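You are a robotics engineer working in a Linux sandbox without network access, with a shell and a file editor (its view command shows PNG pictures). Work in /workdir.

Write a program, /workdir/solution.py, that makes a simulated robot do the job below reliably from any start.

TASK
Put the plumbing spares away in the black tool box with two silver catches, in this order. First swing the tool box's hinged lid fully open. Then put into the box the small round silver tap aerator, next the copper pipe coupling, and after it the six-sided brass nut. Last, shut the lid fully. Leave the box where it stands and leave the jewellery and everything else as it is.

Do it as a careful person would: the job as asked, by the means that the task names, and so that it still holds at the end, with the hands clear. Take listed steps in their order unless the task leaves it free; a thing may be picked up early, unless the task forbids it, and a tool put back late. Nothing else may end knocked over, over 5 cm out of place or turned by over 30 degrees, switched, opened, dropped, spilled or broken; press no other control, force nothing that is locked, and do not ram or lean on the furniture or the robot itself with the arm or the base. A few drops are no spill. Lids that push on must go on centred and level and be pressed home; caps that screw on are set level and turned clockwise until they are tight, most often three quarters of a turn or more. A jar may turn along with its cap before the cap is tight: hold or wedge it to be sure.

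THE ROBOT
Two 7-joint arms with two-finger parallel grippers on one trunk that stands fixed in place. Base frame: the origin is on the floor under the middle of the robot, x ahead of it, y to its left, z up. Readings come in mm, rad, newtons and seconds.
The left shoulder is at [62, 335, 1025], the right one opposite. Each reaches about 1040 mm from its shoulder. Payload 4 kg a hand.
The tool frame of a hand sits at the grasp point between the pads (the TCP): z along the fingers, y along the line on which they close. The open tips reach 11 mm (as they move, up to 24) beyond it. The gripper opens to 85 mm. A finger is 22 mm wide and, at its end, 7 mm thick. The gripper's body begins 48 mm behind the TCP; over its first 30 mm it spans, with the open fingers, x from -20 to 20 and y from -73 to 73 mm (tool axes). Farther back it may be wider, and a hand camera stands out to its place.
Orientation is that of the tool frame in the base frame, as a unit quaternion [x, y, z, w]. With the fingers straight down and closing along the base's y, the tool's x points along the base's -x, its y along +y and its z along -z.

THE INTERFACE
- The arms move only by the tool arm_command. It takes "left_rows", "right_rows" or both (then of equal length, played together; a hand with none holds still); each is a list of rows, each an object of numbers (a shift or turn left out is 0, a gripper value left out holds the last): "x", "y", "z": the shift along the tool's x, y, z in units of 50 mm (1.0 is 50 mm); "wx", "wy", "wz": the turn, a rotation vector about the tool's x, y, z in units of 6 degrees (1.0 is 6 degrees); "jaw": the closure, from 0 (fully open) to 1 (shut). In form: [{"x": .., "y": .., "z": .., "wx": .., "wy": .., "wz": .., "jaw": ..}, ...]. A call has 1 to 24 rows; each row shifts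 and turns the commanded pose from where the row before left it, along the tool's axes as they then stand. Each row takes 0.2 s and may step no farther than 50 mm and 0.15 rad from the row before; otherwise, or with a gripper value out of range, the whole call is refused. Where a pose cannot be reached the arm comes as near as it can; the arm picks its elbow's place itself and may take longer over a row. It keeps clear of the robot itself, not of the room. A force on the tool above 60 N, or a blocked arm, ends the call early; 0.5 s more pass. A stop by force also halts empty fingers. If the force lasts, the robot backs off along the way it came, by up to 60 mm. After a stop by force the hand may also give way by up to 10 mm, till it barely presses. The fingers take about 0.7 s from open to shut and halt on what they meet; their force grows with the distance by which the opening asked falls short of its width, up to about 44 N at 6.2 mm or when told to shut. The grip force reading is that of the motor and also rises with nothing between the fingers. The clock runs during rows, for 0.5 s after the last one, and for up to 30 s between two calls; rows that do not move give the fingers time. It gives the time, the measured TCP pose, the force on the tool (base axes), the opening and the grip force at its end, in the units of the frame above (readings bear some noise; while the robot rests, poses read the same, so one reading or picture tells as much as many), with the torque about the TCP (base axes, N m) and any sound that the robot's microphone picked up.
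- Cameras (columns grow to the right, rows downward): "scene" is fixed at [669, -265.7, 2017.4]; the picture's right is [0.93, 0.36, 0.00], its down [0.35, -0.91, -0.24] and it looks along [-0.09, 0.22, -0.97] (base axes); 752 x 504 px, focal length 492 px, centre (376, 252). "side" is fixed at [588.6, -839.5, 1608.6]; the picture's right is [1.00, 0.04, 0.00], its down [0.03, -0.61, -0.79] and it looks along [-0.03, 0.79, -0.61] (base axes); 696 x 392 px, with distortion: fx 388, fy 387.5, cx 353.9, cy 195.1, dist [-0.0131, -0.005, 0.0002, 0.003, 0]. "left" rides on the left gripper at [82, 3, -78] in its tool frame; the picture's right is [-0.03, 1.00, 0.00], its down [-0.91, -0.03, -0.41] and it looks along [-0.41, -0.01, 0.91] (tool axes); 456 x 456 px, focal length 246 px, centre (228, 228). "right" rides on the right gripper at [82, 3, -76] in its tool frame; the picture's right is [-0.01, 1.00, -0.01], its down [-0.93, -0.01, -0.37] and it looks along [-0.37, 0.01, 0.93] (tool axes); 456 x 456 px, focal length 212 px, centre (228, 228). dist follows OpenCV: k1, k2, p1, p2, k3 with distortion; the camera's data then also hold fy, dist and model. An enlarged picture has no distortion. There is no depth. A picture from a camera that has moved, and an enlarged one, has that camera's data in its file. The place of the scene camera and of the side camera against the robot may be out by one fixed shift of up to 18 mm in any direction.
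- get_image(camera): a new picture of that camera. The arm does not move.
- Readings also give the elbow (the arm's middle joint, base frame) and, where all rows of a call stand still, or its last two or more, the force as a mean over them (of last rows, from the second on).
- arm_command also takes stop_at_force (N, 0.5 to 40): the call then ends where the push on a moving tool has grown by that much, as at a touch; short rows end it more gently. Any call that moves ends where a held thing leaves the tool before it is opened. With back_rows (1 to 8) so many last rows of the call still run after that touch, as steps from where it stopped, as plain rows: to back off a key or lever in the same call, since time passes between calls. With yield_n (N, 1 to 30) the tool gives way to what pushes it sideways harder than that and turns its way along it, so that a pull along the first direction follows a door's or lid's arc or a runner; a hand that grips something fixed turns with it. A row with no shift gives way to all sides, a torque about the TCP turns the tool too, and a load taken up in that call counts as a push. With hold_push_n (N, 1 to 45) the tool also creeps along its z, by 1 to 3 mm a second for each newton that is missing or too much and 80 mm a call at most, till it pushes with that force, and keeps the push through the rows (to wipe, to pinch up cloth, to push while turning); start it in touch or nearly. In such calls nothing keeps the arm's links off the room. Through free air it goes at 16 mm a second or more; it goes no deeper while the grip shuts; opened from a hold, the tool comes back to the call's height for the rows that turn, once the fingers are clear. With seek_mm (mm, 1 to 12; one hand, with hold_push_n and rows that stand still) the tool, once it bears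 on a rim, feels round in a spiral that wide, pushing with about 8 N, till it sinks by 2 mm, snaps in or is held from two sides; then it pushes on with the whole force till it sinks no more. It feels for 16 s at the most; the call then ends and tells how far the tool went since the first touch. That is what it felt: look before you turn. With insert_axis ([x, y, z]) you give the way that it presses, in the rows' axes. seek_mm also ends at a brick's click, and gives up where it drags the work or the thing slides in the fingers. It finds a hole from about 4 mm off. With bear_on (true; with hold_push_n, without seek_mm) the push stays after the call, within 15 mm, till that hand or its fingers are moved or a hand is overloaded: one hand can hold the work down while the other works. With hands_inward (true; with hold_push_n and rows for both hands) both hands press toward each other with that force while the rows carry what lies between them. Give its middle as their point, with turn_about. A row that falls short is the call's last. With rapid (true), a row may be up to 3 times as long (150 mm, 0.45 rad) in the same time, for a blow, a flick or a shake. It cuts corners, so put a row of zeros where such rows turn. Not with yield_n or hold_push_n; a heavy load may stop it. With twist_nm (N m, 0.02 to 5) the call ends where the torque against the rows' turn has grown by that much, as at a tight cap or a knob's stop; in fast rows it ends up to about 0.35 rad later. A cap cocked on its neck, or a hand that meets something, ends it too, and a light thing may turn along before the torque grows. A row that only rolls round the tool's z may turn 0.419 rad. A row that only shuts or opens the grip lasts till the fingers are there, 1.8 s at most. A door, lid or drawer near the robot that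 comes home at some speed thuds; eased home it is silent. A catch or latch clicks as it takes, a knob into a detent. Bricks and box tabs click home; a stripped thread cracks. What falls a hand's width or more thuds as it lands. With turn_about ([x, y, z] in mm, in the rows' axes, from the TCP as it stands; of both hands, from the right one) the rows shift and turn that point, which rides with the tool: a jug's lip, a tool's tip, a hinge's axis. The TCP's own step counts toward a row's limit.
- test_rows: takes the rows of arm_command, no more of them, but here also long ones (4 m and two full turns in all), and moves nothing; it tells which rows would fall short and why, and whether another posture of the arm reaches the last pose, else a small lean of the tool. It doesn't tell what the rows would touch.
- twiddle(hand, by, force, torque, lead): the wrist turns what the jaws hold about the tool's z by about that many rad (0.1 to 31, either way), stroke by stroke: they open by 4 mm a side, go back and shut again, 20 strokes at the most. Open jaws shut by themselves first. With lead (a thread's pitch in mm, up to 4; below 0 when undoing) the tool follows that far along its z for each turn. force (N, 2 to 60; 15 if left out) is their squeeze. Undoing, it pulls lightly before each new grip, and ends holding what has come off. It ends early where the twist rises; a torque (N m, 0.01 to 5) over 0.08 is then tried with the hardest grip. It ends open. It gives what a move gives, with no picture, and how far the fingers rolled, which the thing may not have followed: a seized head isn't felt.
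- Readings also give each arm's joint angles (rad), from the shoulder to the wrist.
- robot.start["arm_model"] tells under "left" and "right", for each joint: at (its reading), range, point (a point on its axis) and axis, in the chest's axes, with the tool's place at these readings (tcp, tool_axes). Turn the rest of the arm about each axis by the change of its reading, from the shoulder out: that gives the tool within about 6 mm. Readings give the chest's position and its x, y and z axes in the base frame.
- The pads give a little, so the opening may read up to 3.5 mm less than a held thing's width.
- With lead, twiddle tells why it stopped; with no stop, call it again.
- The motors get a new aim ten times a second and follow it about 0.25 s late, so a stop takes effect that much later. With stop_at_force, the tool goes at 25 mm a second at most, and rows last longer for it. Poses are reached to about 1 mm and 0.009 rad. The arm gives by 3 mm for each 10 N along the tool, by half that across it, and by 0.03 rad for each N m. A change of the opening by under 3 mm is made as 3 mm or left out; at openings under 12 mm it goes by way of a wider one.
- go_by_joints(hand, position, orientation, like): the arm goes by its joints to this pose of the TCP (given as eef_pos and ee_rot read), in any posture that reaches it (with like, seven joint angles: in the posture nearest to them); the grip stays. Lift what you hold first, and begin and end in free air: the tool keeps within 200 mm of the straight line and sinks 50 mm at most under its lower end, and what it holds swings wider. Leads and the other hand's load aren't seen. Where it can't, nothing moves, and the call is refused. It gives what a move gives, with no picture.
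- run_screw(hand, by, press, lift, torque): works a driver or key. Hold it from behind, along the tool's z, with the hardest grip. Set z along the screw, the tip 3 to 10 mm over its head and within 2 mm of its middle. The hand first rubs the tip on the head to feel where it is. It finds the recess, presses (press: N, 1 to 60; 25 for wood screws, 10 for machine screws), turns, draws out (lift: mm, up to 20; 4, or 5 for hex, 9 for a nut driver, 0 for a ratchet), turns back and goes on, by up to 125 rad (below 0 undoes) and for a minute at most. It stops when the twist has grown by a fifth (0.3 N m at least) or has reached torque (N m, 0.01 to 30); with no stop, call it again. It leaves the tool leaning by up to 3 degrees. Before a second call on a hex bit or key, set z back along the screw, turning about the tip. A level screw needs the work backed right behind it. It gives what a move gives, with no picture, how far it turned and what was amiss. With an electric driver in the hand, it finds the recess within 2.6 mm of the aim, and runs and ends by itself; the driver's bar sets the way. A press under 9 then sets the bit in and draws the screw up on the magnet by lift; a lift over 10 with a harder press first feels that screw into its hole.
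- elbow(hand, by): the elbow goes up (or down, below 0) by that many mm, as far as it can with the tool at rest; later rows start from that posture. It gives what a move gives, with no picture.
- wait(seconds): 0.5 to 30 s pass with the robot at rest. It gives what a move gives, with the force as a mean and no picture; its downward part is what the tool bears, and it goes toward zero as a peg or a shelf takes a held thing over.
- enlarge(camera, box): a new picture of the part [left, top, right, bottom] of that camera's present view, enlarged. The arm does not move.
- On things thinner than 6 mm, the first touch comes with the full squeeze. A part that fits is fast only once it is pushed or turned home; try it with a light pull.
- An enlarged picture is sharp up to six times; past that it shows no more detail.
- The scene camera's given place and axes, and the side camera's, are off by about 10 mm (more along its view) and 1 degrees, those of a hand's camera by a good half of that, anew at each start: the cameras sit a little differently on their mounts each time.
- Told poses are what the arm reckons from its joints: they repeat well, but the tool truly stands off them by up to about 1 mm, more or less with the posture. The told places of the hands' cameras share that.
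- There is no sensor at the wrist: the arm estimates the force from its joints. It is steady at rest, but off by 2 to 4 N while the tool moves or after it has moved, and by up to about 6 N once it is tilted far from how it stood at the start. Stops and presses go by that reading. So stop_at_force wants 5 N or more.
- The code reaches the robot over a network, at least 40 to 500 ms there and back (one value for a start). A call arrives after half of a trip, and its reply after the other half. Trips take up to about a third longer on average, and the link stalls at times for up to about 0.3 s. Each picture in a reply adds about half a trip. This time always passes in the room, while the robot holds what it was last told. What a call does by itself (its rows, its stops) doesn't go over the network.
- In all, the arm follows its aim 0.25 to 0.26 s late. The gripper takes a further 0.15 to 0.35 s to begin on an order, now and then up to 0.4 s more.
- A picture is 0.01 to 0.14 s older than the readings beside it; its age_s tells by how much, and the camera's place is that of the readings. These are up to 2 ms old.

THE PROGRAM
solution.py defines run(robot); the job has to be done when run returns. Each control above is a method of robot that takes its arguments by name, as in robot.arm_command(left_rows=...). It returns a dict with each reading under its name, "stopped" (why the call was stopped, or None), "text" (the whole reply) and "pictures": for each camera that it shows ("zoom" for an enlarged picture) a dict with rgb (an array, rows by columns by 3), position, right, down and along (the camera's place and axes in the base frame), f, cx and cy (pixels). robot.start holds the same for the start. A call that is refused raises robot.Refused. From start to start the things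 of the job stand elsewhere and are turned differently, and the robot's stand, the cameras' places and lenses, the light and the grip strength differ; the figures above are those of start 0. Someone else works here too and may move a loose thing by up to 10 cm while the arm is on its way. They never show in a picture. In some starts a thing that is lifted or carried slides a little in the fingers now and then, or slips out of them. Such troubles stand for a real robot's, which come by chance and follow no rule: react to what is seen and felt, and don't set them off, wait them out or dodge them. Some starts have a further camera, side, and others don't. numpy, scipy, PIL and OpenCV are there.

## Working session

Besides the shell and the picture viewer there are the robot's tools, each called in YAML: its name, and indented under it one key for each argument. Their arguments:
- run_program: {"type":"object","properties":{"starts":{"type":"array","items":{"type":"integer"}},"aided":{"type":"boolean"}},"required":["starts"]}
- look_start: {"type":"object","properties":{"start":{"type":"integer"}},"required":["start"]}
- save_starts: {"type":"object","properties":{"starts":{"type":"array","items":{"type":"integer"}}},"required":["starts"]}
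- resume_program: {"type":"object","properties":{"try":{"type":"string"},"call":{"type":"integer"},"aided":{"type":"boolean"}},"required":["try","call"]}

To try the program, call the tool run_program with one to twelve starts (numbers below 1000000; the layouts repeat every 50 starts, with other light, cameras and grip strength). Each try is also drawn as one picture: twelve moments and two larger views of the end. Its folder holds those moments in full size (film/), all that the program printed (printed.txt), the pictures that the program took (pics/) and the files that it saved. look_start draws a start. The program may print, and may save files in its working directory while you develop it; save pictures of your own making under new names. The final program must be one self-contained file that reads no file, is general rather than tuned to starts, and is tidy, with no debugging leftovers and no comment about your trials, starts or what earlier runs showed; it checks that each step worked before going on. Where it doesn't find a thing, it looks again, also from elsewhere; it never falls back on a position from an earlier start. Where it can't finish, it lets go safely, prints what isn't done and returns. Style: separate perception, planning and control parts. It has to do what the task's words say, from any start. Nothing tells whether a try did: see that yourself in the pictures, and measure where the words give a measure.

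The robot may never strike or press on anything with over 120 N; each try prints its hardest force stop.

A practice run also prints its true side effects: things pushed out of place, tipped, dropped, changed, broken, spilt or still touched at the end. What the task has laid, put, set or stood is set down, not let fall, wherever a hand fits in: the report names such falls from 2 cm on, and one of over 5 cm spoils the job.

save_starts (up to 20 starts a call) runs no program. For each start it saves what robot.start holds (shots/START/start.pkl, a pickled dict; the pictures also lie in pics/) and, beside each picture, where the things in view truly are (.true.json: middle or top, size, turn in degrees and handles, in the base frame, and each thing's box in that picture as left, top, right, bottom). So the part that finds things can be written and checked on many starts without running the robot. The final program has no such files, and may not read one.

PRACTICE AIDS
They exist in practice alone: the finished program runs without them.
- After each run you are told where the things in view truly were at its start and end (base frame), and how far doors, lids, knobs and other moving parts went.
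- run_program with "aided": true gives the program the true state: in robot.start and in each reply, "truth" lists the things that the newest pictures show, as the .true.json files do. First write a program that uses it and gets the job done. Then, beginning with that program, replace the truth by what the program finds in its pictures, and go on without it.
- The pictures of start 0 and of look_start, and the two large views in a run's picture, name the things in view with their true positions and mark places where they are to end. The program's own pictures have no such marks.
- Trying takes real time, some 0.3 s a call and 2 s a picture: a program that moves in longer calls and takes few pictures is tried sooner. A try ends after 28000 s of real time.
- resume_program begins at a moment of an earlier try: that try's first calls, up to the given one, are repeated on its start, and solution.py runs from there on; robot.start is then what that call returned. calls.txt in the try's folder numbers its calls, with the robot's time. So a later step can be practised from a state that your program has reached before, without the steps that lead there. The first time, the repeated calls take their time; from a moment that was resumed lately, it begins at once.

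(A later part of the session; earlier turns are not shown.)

View /workdir/view/s.png

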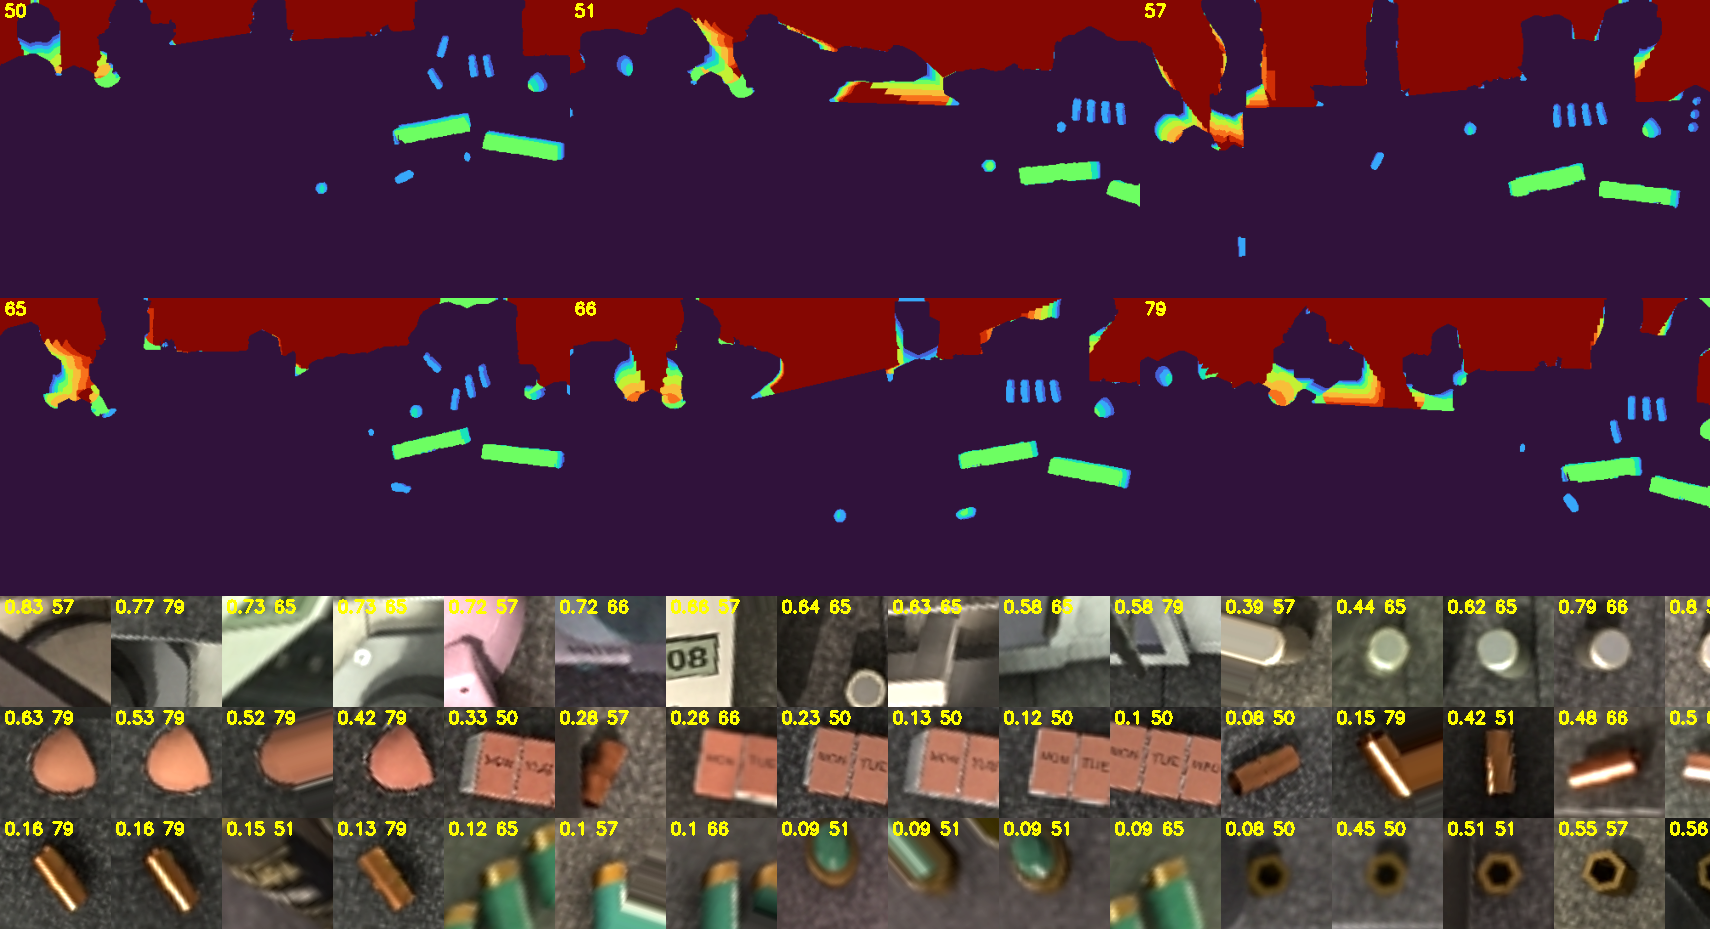

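```bash
cd /workdir && wc -l src/*.py dev/*.py && cat src/a_geometry.py src/b_things.py src/c1_views.py
```

```text
   116 src/a_geometry.py
    44 src/b_things.py
   166 src/c1_views.py
    94 src/c2_box.py
   191 src/c3_worktop.py
   140 src/d_kin.py
    86 src/e_route.py
   141 src/f_plans.py
    90 src/g_rig.py
   201 src/h_job.py
    31 dev/P.py
    84 dev/base.py
    37 dev/dry.py
    22 dev/e1.py
    32 dev/e10.py
    32 dev/e11.py
    15 dev/e12.py
    30 dev/e13.py
    28 dev/e14.py
    44 dev/e15.py
    75 dev/e16.py
    14 dev/e17.py
    18 dev/e18.py
    28 dev/e19.py
    24 dev/e2.py
    28 dev/e20.py
    45 dev/e21.py
    21 dev/e22.py
    28 dev/e23.py
    47 dev/e24.py
    16 dev/e3.py
    16 dev/e4.py
    22 dev/e5.py
    34 dev/e6.py
    32 dev/e7.py
    26 dev/e8.py
    28 dev/e9.py
     5 dev/ed.py
    14 dev/elb.py
    14 dev/lay.py
    16 dev/sheet.py
     8 dev/t.py
    10 dev/tb.py
    15 dev/tf.py
    23 dev/tools.py
    15 dev/tp.py
    25 dev/xbase.py
    17 dev/xscene.py
  2288 total
import functools
import itertools
import math
from collections import namedtuple

import cv2
import numpy as np
from scipy import ndimage, optimize, stats
from scipy.spatial.transform import Rotation

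# ----------------------------------------------------------------------------
# Geometry
# ----------------------------------------------------------------------------

EYE = np.eye(3)
AHEAD, LEFT, UP = EYE
SIDES = ("left", "right")
rad = math.radians


class Trouble(Exception):
    """A step of the job could not be done."""


def unit(v):
    v = np.asarray(v, float)
    return v / math.sqrt(v @ v)


def cross(a, b):
    return np.array([a[1] * b[2] - a[2] * b[1], a[2] * b[0] - a[0] * b[2], a[0] * b[1] - a[1] * b[0]])


def norm(v):
    return float(np.linalg.norm(v))


def turn(vector):
    """Rotation matrix of a rotation vector."""
    return cv2.Rodrigues(np.asarray(vector, float))[0]


def turn_vector(matrix):
    return cv2.Rodrigues(np.ascontiguousarray(matrix))[0].ravel()


def heading(yaw, dip=0.0):
    """Unit vector with this compass angle that points below the level by dip."""
    return np.array([math.cos(yaw) * math.cos(dip), math.sin(yaw) * math.cos(dip), -math.sin(dip)])


def axes_zx(z, x):
    """Axes with this z, and x as near as can be to the one given."""
    z = unit(z)
    x = unit(x - z * (x @ z))
    return np.column_stack([x, cross(z, x), z])


def axes_zy(z, y):
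    return axes_zx(z, cross(y, z))


class Pose(namedtuple("Pose", "p R")):
    """A place in mm and a matrix whose columns are the axes."""

    def world(self, local):
        return np.asarray(local) @ self.R.T + self.p

    def local(self, world):
        return (np.asarray(world) - self.p) @ self.R

    def shifted(self, by):
        return Pose(self.p + by, self.R)

    def turned(self, vector, about):
        T = turn(vector)
        return Pose(about + T @ (self.p - about), T @ self.R)

    def then(self, other):
        return Pose(self.world(other.p), self.R @ other.R)

    def inverse(self):
        return Pose(-self.p @ self.R, self.R.T)


def placing(local, world, R):
    """The pose with axes R that has its point `local` at `world`."""
    return Pose(world - R @ np.asarray(local, float), R)


def sample(corners, mm=40.0, angle=0.13):
    """Poses along straight legs through the corners, without the first corner."""
    poses = []
    for a, b in zip(corners, corners[1:]):
        swing = turn_vector(a.R.T @ b.R)
        n = max(1, math.ceil(max(norm(b.p - a.p) / mm, norm(swing) / angle) - 1e-6))
        poses += [Pose(a.p + (b.p - a.p) * i / n, a.R @ turn(swing * i / n)) for i in range(1, n)] + [b]
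    return poses


class Block(namedtuple("Block", "name pose half")):
    """A cuboid: its middle, its axes and its half sizes."""

    def corners(self):
        return self.pose.world(np.array(list(itertools.product((-1, 1), repeat=3))) * self.half)

    def distance(self, points):
        d = np.abs(self.pose.local(points)) - self.half
        return np.linalg.norm(np.maximum(d, 0), axis=-1) + np.minimum(d.max(axis=-1), 0)


def block(name, pose, low, high):
    low, high = np.array(low, float), np.array(high, float)
    return Block(name, Pose(pose.world((low + high) / 2), pose.R), (high - low) / 2)


# ----------------------------------------------------------------------------
# The things of the job
# ----------------------------------------------------------------------------


class ToolBox:
    """The tool box. Its origin is the middle of the hinge, x points to the catches, y runs along the hinge."""

    HINGE_HEIGHT = 124.0
    REAR, FRONT, END = 2.0, 211.0, 199.0
    MIDDLE = (REAR + FRONT) / 2
    SEAM, LID_TOP = -1.0, 54.0
    HANDLE_TOP, HANDLE_WIDTH, HANDLE_END = 73.0, 22.5, 83.0
    WALL, FLOOR = 14.0, 4.0
    AJAR, OPEN = rad(2.3), rad(105)

    def __init__(self, x, y, yaw, worktop):
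        self.centre, self.yaw, self.worktop = np.array([x, y]), yaw, worktop
        self.front, self.along = heading(yaw), heading(yaw + math.pi / 2)
        hinge = np.array([x, y, worktop + self.HINGE_HEIGHT]) - self.front * self.MIDDLE
        self.pose = Pose(hinge, np.column_stack([self.front, self.along, UP]))

    def lid(self, angle):
        return self.pose.turned(-self.along * angle, self.pose.p)

    def blocks(self, angle):
        rear, front, end, foot, wall = self.REAR, self.FRONT, self.END, -self.HINGE_HEIGHT, self.WALL
        lid, grip = self.lid(angle), self.HANDLE_WIDTH / 2
        return [block("box", self.pose, (rear, -end, foot), (rear + wall, end, 0)),
                block("box", self.pose, (front - wall, -end, foot), (front, end, 0)),
                block("box", self.pose, (rear, -end, foot), (front, wall - end, 0)),
                block("box", self.pose, (rear, end - wall, foot), (front, end, 0)),
                block("lid", lid, (rear, 1 - end, 0), (front, end - 1, self.LID_TOP)),
                block("lid", lid, (front, -35, 0), (front + 6, 35, 10)),
                block("handle", lid, (self.MIDDLE - grip, -self.HANDLE_END, self.LID_TOP),
                      (self.MIDDLE + grip, self.HANDLE_END, self.HANDLE_TOP))]


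Spare = namedtuple("Spare", "name metal height look_height outlines corners")
SPARES = (Spare("tap aerator", "silver", 20.0, 19.0, [(25, 25, 1.0), (26, 20, 0.8)], 0),
          Spare("copper coupling", "copper", 18.0, 9.0, [(40, 17, 1.0)], 0),
          Spare("brass nut", "brass", 13.0, 11.0, [(28, 26, 1.0), (28, 14, 0.4)], 6))


# ----------------------------------------------------------------------------
# Perception: pictures and cameras
# ----------------------------------------------------------------------------


def blur(image, sigma):
    return cv2.GaussianBlur(np.asarray(image, np.float32), (0, 0), sigma)


def disc(radius):
    return cv2.getStructuringElement(cv2.MORPH_ELLIPSE, (2 * round(radius) + 1,) * 2)


def grow(mask, radius):
    return cv2.dilate(mask.astype(np.uint8), disc(radius)) > 0


def shrink(mask, radius):
    return cv2.erode(mask.astype(np.uint8), disc(radius)) > 0


class Grid:
    """A level raster over the worktop; its rows run along x and its columns along y."""

    def __init__(self, low, high, step):
        self.low, self.step = np.array(low, float), step
        self.xy = np.stack(np.meshgrid(*(np.arange(a, b, step) for a, b in zip(low, high)), indexing="ij"), axis=-1)
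        self.shape = self.xy.shape[:2]

    def at(self, z):
        return np.dstack([self.xy, np.broadcast_to(z, self.shape)]).astype(np.float32)

    def place(self, index):
        return self.low + np.asarray(index) * self.step

    def index(self, xy):
        return (np.asarray(xy) - self.low) / self.step


class Camera:
    """A camera, with the correction that turns its told pose into its true one."""

    def __init__(self, name):
        self.name, self.error = name, np.zeros(6)
        self.cast, self.cast_weight = np.zeros(3), 0
        self.spread = np.repeat((5.0, 0.008) if name in SIDES else (18.0, 0.018), 3)

    def correct(self, told, error=None):
        error = (self.error if error is None else error) * self.spread
        return told.then(Pose(error[:3], turn(error[3:])))


class View:
    """One picture. `balls` are the parts of the robot that may hide things in it."""

    def __init__(self, camera, picture, balls):
        self.camera, self.rgb = camera, np.ascontiguousarray(picture["rgb"])
        self.told = Pose(np.array(picture["position"], float), axes_zx(picture["along"], np.array(picture["right"], float)))
        self.focal = np.array([picture["f"], picture.get("fy", picture["f"])], np.float32)
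        self.centre = np.array([picture["cx"], picture["cy"]], np.float32) - 0.5
        self.bend = picture.get("dist")
        self.clear = np.ones(self.rgb.shape[:2], np.uint8)
        ring = np.array([heading(a) for a in np.arange(12) * math.pi / 6])
        for *middle, radius in balls:
            sight = middle - self.told.p
            rim = middle + ring @ axes_zx(sight, self.told.R[:, 0]).T * (radius * 1.1 + 0.03 * norm(sight))
            if self.told.local(rim)[:, 2].min() > 4:
                cv2.fillConvexPoly(self.clear, self.project(rim).astype(np.int32), 0)

    @property
    def pose(self):
        return self.camera.correct(self.told)

    def project(self, points):
        local = self.pose.local(points).astype(np.float32)
        flat = local[..., :2] / np.maximum(local[..., 2:], 1.0)
        if self.bend is not None:
            r2 = np.minimum((flat * flat).sum(axis=-1, keepdims=True), 2.0)
            flat = flat * (1 + r2 * (self.bend[0] + r2 * self.bend[1]))
        return (self.centre + self.focal * flat).astype(np.float32)

    def warp(self, points, *images):
        """What the images show at this two-dimensional array of points, and where they show anything."""
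        pixels = self.project(points)
        shown = [cv2.remap(image, pixels, None, cv2.INTER_LINEAR, borderMode=cv2.BORDER_REPLICATE) for image in images]
        return *shown, cv2.remap(self.clear, pixels, None, cv2.INTER_NEAREST) > 0

    def tone(self):
        """Logarithmic brightness, in which a contrast is the same in light and in shade."""
        return np.log(self.rgb.mean(axis=2, dtype=np.float32) + 8)


WORK_AREA = ((380, -620), (1080, 720))


class Speckle:
    """The grain of the worktop as one view shows it, laid flat."""

    GRID = Grid(*WORK_AREA, 2.0)

    def __init__(self, view, z):
        self.view, self.z = view, z
        tone, self.seen = view.warp(self.GRID.at(z), view.tone)
        grain = blur(tone, 0.8) - blur(tone, 2.5)
        self.grain = grain / np.sqrt(blur(grain * grain, 4) + 1e-5) * self.seen

    def matches(self, other, reach, half=16):
        """Pairs of sight lines, each in its camera's frame, that meet the same patch of grain."""
        both, pairs = shrink(self.seen & other.seen, half / 2), []
        span = round(reach / self.GRID.step)
        padded = np.pad(other.grain, span)
        for i, j in itertools.product(*(range(half, n - half, 24) for n in self.GRID.shape)):
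            if both[i, j]:
                fit = cv2.matchTemplate(padded[i - half:i + half + 2 * span, j - half:j + half + 2 * span],
                                        self.grain[i - half:i + half, j - half:j + half], cv2.TM_CCORR_NORMED)
                peak = lone_peak(fit)
                if peak is not None:
                    pairs.append([[*self.GRID.place((i, j)), self.z], [*self.GRID.place(peak - span + (i, j)), self.z]])
        pairs = np.reshape(pairs, (-1, 2, 3))
        return self.view.pose.local(pairs[:, 0]), other.view.pose.local(pairs[:, 1])


def lone_peak(fit):
    """The place of a clear and sharp maximum, finer than a cell, or None."""
    i, j = np.unravel_index(fit.argmax(), fit.shape)
    if fit[i, j] < 0.4 or not (2 < i < fit.shape[0] - 3 and 2 < j < fit.shape[1] - 3):
        return None
    rest = fit.copy()
    rest[i - 2:i + 3, j - 2:j + 3] = 0
    if rest.max() > 0.7 * fit[i, j]:
        return None
    return np.array([k + (a - c) / (2 * (a - 2 * b + c)) for k, (a, b, c) in ((i, fit[i - 1:i + 2, j]), (j, fit[i, j - 1:j + 2]))])


def calibrate(views, z):
    """Corrects the cameras so that all views agree on the worktop's grain, and returns the worktop's height."""
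    cameras = list({view.camera: None for view in views})

    def misfit(x, links):
        poses = {view: view.camera.correct(view.told, x[1:].reshape(-1, 6)[cameras.index(view.camera)]) for view in views}
        gaps = []
        for pair, sights in links:
            rays = [sight @ poses[view].R.T for view, sight in zip(pair, sights)]
            a, b = (poses[view].p + ray * (x[0] - poses[view].p[2]) / ray[:, 2:] for view, ray in zip(pair, rays))
            gaps.append((a - b)[:, :2].ravel())
        return np.concatenate(gaps)

    x = np.r_[z, np.ravel([camera.error for camera in cameras])]
    for reach in (44, 12):
        links = []
        for a, b in itertools.combinations([Speckle(view, x[0]) for view in views], 2):
            fixed = not {a.view.camera.name, b.view.camera.name} <= set(SIDES)
            links.append(((a.view, b.view), a.matches(b, reach * (2 if fixed else 1))))
        if sum(len(sights[0]) for _, sights in links) < 60:
            raise Trouble("the cameras do not show the worktop")
        weight = 1.0
        for scale in (10, 4, 2, 1, 1):
            x = optimize.least_squares(lambda x: np.r_[misfit(x, links) * weight * 0.3, x[1:]], x, max_nfev=4).x
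            weight = 1 / (1 + (misfit(x, links) / scale / 2) ** 2)
        for camera, error in zip(cameras, x[1:].reshape(-1, 6)):
            camera.error = error
        DEBUG('calib', len(weight) // 2, np.median(np.abs(misfit(x, links))), (weight < .3).mean(), sum(len(s[0]) for p, s in links if p[0].camera.name == 'scene'))
    return float(x[0])
```

```bash
cd /workdir && cat src/c2_box.py src/c3_worktop.py
```

```text
# ----------------------------------------------------------------------------
# Perception: the tool box
# ----------------------------------------------------------------------------


def contrast(tone, step):
    """The edges and spots of a picture with this many mm to a cell, the strong ones damped."""
    return np.tanh((blur(tone, 1.5 / step) - blur(tone, 6 / step)) / 0.03)


def mean_contrast(views, points, step):
    total, count = np.zeros(points.shape[:2], np.float32), np.zeros(points.shape[:2], np.float32)
    for view in views:
        tone, seen = view.warp(points, view.tone)
        total += contrast(tone, step) * seen
        count += seen
    return total / (count + 0.3), count > 0


class Pattern:
    """The look of a face of the box, drawn from rectangles (x0, x1, y0, y1, tone) about the face's middle."""

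    GRID = Grid((-225, -225), (226, 226), 1.5)

    def __init__(self, height, *rectangles):
        self.height = height
        x, y = np.moveaxis(self.GRID.xy, 2, 0)

        def between(v, low, high):
            return np.clip(np.minimum(v - low, high - v) / self.GRID.step + 0.5, 0, 1)

        tone = sum(shade * between(x, x0, x1) * between(y, y0, y1) for x0, x1, y0, y1, shade in rectangles)
        self.image = contrast(tone, self.GRID.step)
        marked = np.abs(self.image) > 0.15
        self.points, self.weights = self.GRID.xy[marked], self.image[marked] / (self.image[marked] ** 2).sum()

    def search(self, views, worktop, grid, yaws):
        """The (x, y, yaw) at which the pattern fits best."""
        found, _ = mean_contrast(views, grid.at(worktop + ToolBox.HINGE_HEIGHT + self.height), grid.step)
        offsets = Grid((-225, -225), (226, 226), grid.step).xy
        best = []
        for yaw in yaws:
            cells = self.GRID.index(offsets @ turn([0, 0, yaw])[:2, :2]).astype(np.float32)
            kernel = cv2.remap(self.image, cells[..., 1], cells[..., 0], cv2.INTER_LINEAR)
            fit = cv2.filter2D(found, -1, kernel, borderType=cv2.BORDER_CONSTANT)
            best.append((fit.max(), *grid.xy.reshape(-1, 2)[fit.argmax()], yaw))
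        return np.array(max(best)[1:])

    def refine(self, views, worktop, guess):
        """The exact (x, y, yaw) near the guess, and how well the pattern fits there (about 0 to 1)."""
        grid = Grid(guess[:2] - 250, guess[:2] + 250, self.GRID.step)
        found, seen = mean_contrast(views, grid.at(worktop + ToolBox.HINGE_HEIGHT + self.height), grid.step)

        def under(image, x):
            cells = grid.index(self.points @ turn([0, 0, x[2]])[:2, :2].T + x[:2])
            return ndimage.map_coordinates(image, cells.T, order=1)

        simplex = guess + np.vstack([np.zeros(3), np.diag([2, 2, 0.015])])
        best = optimize.minimize(lambda x: -under(found, x) @ self.weights, guess, method="Nelder-Mead",
                                 options={"initial_simplex": simplex, "maxfev": 90})
        share = under(seen.astype(np.float32), best.x).mean()
        return best.x, -best.fun / max(share, 0.3)


SCUFFS = ((-82, 174, 4), (-66, 1, 6), (-26, 16, 7), (4, -116, 8), (-42, -184, 3), (70, 122, 11), (72, -76, 4))
LID_TOP = Pattern(ToolBox.LID_TOP + 1, (-65, 64, 99.5, 180, -0.25), (-64, 64, -180, -104, -0.03), (-62, 62, -104.5, -101.5, 0.1),
                  (-97, 97, -195.5, 195.5, 0.06), (-93, 93, -191.5, 191.5, -0.06),
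                  *[(x - 4, x + 4, y - half, y + half, 0.3) for x, y, half in SCUFFS])
RIM = Pattern(-2.0, (-103.5, 103.5, -199.5, 199.5, 0.4), (-100, 100, -196, 196, -0.8), (102, 108, 89, 137, 0.8), (102, 108, -137, -89, 0.8))


def find_box(views, worktop, pattern, near=None):
    """The box as this pattern shows it, anywhere or near where it was, and how well it fits."""
    if near is None:
        grid, yaws = Grid(*WORK_AREA, 3.0), np.radians(np.arange(0, 360, 2))
    else:
        grid, yaws = Grid(near.centre - 360, near.centre + 360, 3.0), near.yaw + np.radians(np.arange(-30, 31, 2))
    place, fit = pattern.refine(views, worktop, pattern.search(views, worktop, grid, yaws))
    return ToolBox(*place, worktop), fit


def lid_angle(views, box):
    """How far the raised lid stands open."""
    def fit(angle):
        lid, total = box.lid(angle), 0.0
        for pattern, outward in ((LID_TOP, 1), (RIM, -1)):
            facing = [view for view in views if outward * unit(lid.local(view.pose.p) - [box.MIDDLE, 0, 0])[2] > 0.2]
            points = lid.world(pattern.GRID.at(max(pattern.height, 0)) + [box.MIDDLE, 0, 0])
            total += (mean_contrast(facing, points, pattern.GRID.step)[0] * pattern.image).sum()
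        return total

    return max(np.radians(np.arange(75, 111, 1.5)), key=fit)


# ----------------------------------------------------------------------------
# Perception: what stands on the worktop
# ----------------------------------------------------------------------------


def tints(rgb):
    """Brightness, red against green and blue against green, all as logarithms."""
    logs = np.log(rgb + 8)
    return np.dstack([np.log(rgb.mean(axis=2) + 8), logs[..., 0] - logs[..., 1], logs[..., 2] - logs[..., 1]])


def shadow(blocks, eye, grid, z):
    """The cells of a grid at height z that the blocks hide from the eye."""
    hidden = np.zeros(grid.shape, np.uint8)
    for b in blocks:
        rays = b.corners() - eye
        cells = grid.index(eye[:2] + rays[:, :2] * (z - eye[2]) / np.minimum(rays[:, 2:], -10))
        cv2.fillConvexPoly(hidden, cv2.convexHull(cells[:, ::-1].round().astype(np.int32)), 1)
    return hidden > 0


def without_lines(grain):
    """The grain where it has no direction of its own, since straight edges agree between views by chance."""
    di, dj = np.gradient(grain)
    ii, jj, ij = blur(di * di, 3), blur(dj * dj, 3), blur(di * dj, 3)
    return grain * (np.hypot(ii - jj, 2 * ij) < 0.62 * (ii + jj))


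def large_patches(mask, cells):
    _, labels, sizes, _ = cv2.connectedComponentsWithStats(mask.astype(np.uint8))
    return mask & (sizes[:, cv2.CC_STAT_AREA] > cells)[labels]


class Clutter:
    """How high things may stand on each cell of the worktop: every sight line to its bare grain passes above them."""

    GRID = Speckle.GRID
    LEVELS = np.array([5, 14, 24, 36, 55, 85, 115, 145, 180, 215], np.float32)

    def __init__(self, z):
        self.z, self.speckles, self.front_edge = z, [], None
        self.heights = np.full(self.GRID.shape, self.LEVELS[-1])
        self.bare = np.zeros(self.GRID.shape, bool)

    def add(self, views, blocks):
        """Takes in new views, in which the blocks stand on the worktop."""
        for view in views:
            new = Speckle(view, self.z)
            new.seen &= ~shadow(blocks, view.pose.p, self.GRID, self.z)
            new.grain = without_lines(new.grain) * new.seen
            new.agreement = np.zeros(self.GRID.shape, np.float32)
            for old in self.speckles:
                agreement = blur(new.grain * old.grain, 4.5)
                new.agreement, old.agreement = np.maximum(new.agreement, agreement), np.maximum(old.agreement, agreement)
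            self.speckles.append(new)
        for speckle in self.speckles:
            bare = self._bare(speckle)
            self.bare |= bare
            self._carve(bare, speckle.view.pose.p)
        columns = self.bare.any(axis=0)
        slope, offset = stats.siegelslopes(self.bare.argmax(axis=0)[columns][::4], np.flatnonzero(columns)[::4])
        self.front_edge = self.GRID.low[0] + self.GRID.step * (offset + slope * np.arange(len(columns)))
        self.heights[self.GRID.xy[..., 0] < self.front_edge + 30] = 0

    def _bare(self, speckle):
        view = speckle.view
        tint = tints(blur(view.warp(self.GRID.at(self.z), view.rgb)[0], 1.0))
        sure = large_patches(shrink(speckle.seen & (speckle.agreement > 0.3), 3), 300)
        if not sure.any():
            return sure
        usual = np.median(tint[sure], axis=0)
        if sure.sum() > view.camera.cast_weight:
            view.camera.cast, view.camera.cast_weight = usual * [0, 1, 1], sure.sum()
        grey = speckle.seen & (tint[..., 0] < usual[0] + 0.9) & (np.abs(tint - usual)[..., 1:].max(axis=2) < 0.17)
        sure = large_patches(sure & shrink(grey, 2), 300)
        off = tint - cv2.blur(tint * sure[..., None], (31, 31)) / (cv2.blur(sure.astype(np.float32), (31, 31))[..., None] + 1e-6)
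        plain = grey & (off[..., 0] < 0.4) & (off[..., 0] > -1.0) & (np.abs(off[..., 1:]).max(axis=2) < 0.12)
        for _ in range(7):
            sure = grow(sure, 2) & plain
        return sure

    def _carve(self, bare, eye):
        i, j = self.GRID.index(eye[:2])
        for height in self.LEVELS[:-1][self.LEVELS[:-1] < eye[2] - self.z - 60]:
            k = 1 - height / (eye[2] - self.z)
            passed = cv2.warpAffine(bare.astype(np.float32), np.array([[k, 0, j * (1 - k)], [0, k, i * (1 - k)]]), bare.shape[::-1])
            self.heights[passed > 0.5] = np.minimum(self.heights[passed > 0.5], height)

    def bare_share(self, xy):
        """How much bare worktop has been seen around a place."""
        ring = np.array([xy + heading(a)[:2] * r for a in np.arange(0, 6.28, 0.3) for r in (26, 34)])
        return ndimage.map_coordinates(self.bare, self.GRID.index(ring).T, order=0).mean()

    def relief(self, leave_out):
        """The clutter as an obstacle, without what stands on the ground plans of these blocks. Narrow things count as low."""
        heights = self.heights * ~shadow(leave_out, UP * 1e7, self.GRID, self.z)
        standing = heights > self.LEVELS[0]
        for breadth, tallest in ((8, 0), (24, 24), (50, 55)):
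            narrow = ~grow(shrink(standing, breadth / 2 / self.GRID.step), breadth * 0.75 / self.GRID.step)
            heights[narrow] = np.minimum(heights[narrow], tallest)
        return Relief(self.GRID, self.z, self.LEVELS, heights)


class Relief:
    """An obstacle made of upright columns."""

    def __init__(self, grid, z, levels, heights):
        self.grid, self.tops, self.heights = grid, z + levels[1:], heights
        self.gaps = grid.step * np.dstack([
            cv2.distanceTransform((heights <= level).astype(np.uint8), cv2.DIST_L2, 5) for level in levels[:-1]]).clip(0, 1000)

    def distance(self, points):
        i, j = np.clip(self.grid.index(points[:, :2]).round().astype(int), 0, np.subtract(self.grid.shape, 1)).T
        return np.hypot(self.gaps[i, j], np.maximum(points[:, 2:] - self.tops, 0)).min(axis=1)


# ----------------------------------------------------------------------------
# Perception: the spares
# ----------------------------------------------------------------------------

Sighting = namedtuple("Sighting", "xy floor yaw length width score")


def ramp(value, zero, one):
    return np.clip((value - zero) / (one - zero), 0, 1)


def metal_likeness(metal, tint, step):
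    """How much each cell looks like this metal, and how much it stands out from the worktop at all."""
    tone, red, blue = np.moveaxis(tint, 2, 0)
    shine = tone - cv2.morphologyEx(tone, cv2.MORPH_OPEN, np.ones((round(34 / step),) * 2, np.uint8))
    warmth = red - blue
    hue = red / np.maximum(warmth, 0.05)
    colour = np.maximum(np.abs(red), np.abs(blue))
    if metal == "silver":
        like = ramp(shine, 0, 1.3) * ramp(blur(colour, 2 / step), 0.3, 0.18) * ramp(blur(warmth, 2 / step), -0.2, -0.08)
    elif metal == "copper":
        like = ramp(warmth, 0, 1.0) * ramp(hue, 0.25, 0.38)
    else:
        like = ramp(warmth, 0, 0.8) * ramp(hue, 0.5, 0.38) * ramp(hue, -0.05, 0.1) * ramp(shine, -0.5, 1.0)
    return like, (colour > 0.25) | (shine > 0.6)


def sight(view, spare, grid, floor, blocks):
    """The blobs in a view that could be this spare, lying at the height `floor`."""
    z = floor + spare.look_height
    rgb, seen = view.warp(grid.at(z), view.rgb)
    seen &= ~shadow(blocks, view.pose.p, grid, z)
    like, stands_out = metal_likeness(spare.metal, tints(blur(rgb, 1 / grid.step)) - np.float32(view.camera.cast), grid.step)
    like = cv2.morphologyEx(like.astype(np.float32), cv2.MORPH_CLOSE, disc(3 / grid.step))
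    found = []
    for level in (0.25, 0.4, 0.55, 0.7):
        mask = grow(shrink((like > level) & seen, 1), 1).astype(np.uint8)
        for outline in cv2.findContours(mask, cv2.RETR_EXTERNAL, cv2.CHAIN_APPROX_NONE)[0]:
            hull = cv2.convexHull(outline)
            if 150 < cv2.contourArea(hull) * grid.step ** 2 < 1300:
                j, i, w, h = cv2.boundingRect(hull)
                rim = round(10 / grid.step)
                window = np.s_[max(i - rim, 0):i + h + rim, max(j - rim, 0):j + w + rim]
                blob = cv2.fillConvexPoly(np.zeros_like(mask), hull, 1)[window] > 0
                found.append(measure(spare, blob, grid.xy[window], like[window], (stands_out | ~seen)[window], floor, view.pose.p))
    found.sort(key=lambda s: -s.score)
    return [s for k, s in enumerate(found) if s.score > 0.05 and all(norm(s.xy - t.xy) > 12 for t in found[:k])]


def measure(spare, blob, xy, like, foreign, floor, eye):
    """The place, turn and size of a blob, and how well it suits the spare."""
    middle, step = xy[blob].mean(axis=0), xy[1, 0, 0] - xy[0, 0, 0]
    offsets = (xy[blob] - middle) @ [1, 1j]
    yaw = np.angle((offsets ** 2).sum()) / 2
    aligned = offsets * np.exp(-1j * yaw)
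    flank = (middle - eye[:2]) @ [1, 1j] * np.exp(-1j * yaw) * (spare.height - spare.look_height) / (eye[2] - floor)
    length, width = np.ptp(aligned.real) + step / 2 - abs(flank.real), np.ptp(aligned.imag) + step / 2 - abs(flank.imag) / 2
    score = max(share * math.exp(-((length - a) / 8) ** 2 - ((width - b) / 6) ** 2) for a, b, share in spare.outlines)
    score *= (1 - foreign[grow(blob, 9 / step) & ~grow(blob, 4 / step)].mean()) ** 2 * min(1.0, 2 * like[blob].mean())
    if spare.corners and width > 0.75 * length:
        yaw = np.angle((offsets ** spare.corners).sum()) / spare.corners
    return Sighting(middle, floor, yaw, length, width, score)


def merge(sightings):
    """Groups the sightings of several views by place; each group has the sum of its scores. The best comes first."""
    groups = []
    for s in sorted(sightings, key=lambda s: -s.score):
        group = next((g for g in groups if norm(g[0].xy - s.xy) < 9), None)
        groups.append([s]) if group is None else group.append(s)
    merged = [g[0]._replace(xy=np.average([s.xy for s in g], axis=0, weights=[s.score for s in g]), score=sum(s.score for s in g))
              for g in groups]
    return sorted(merged, key=lambda s: -s.score)
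```

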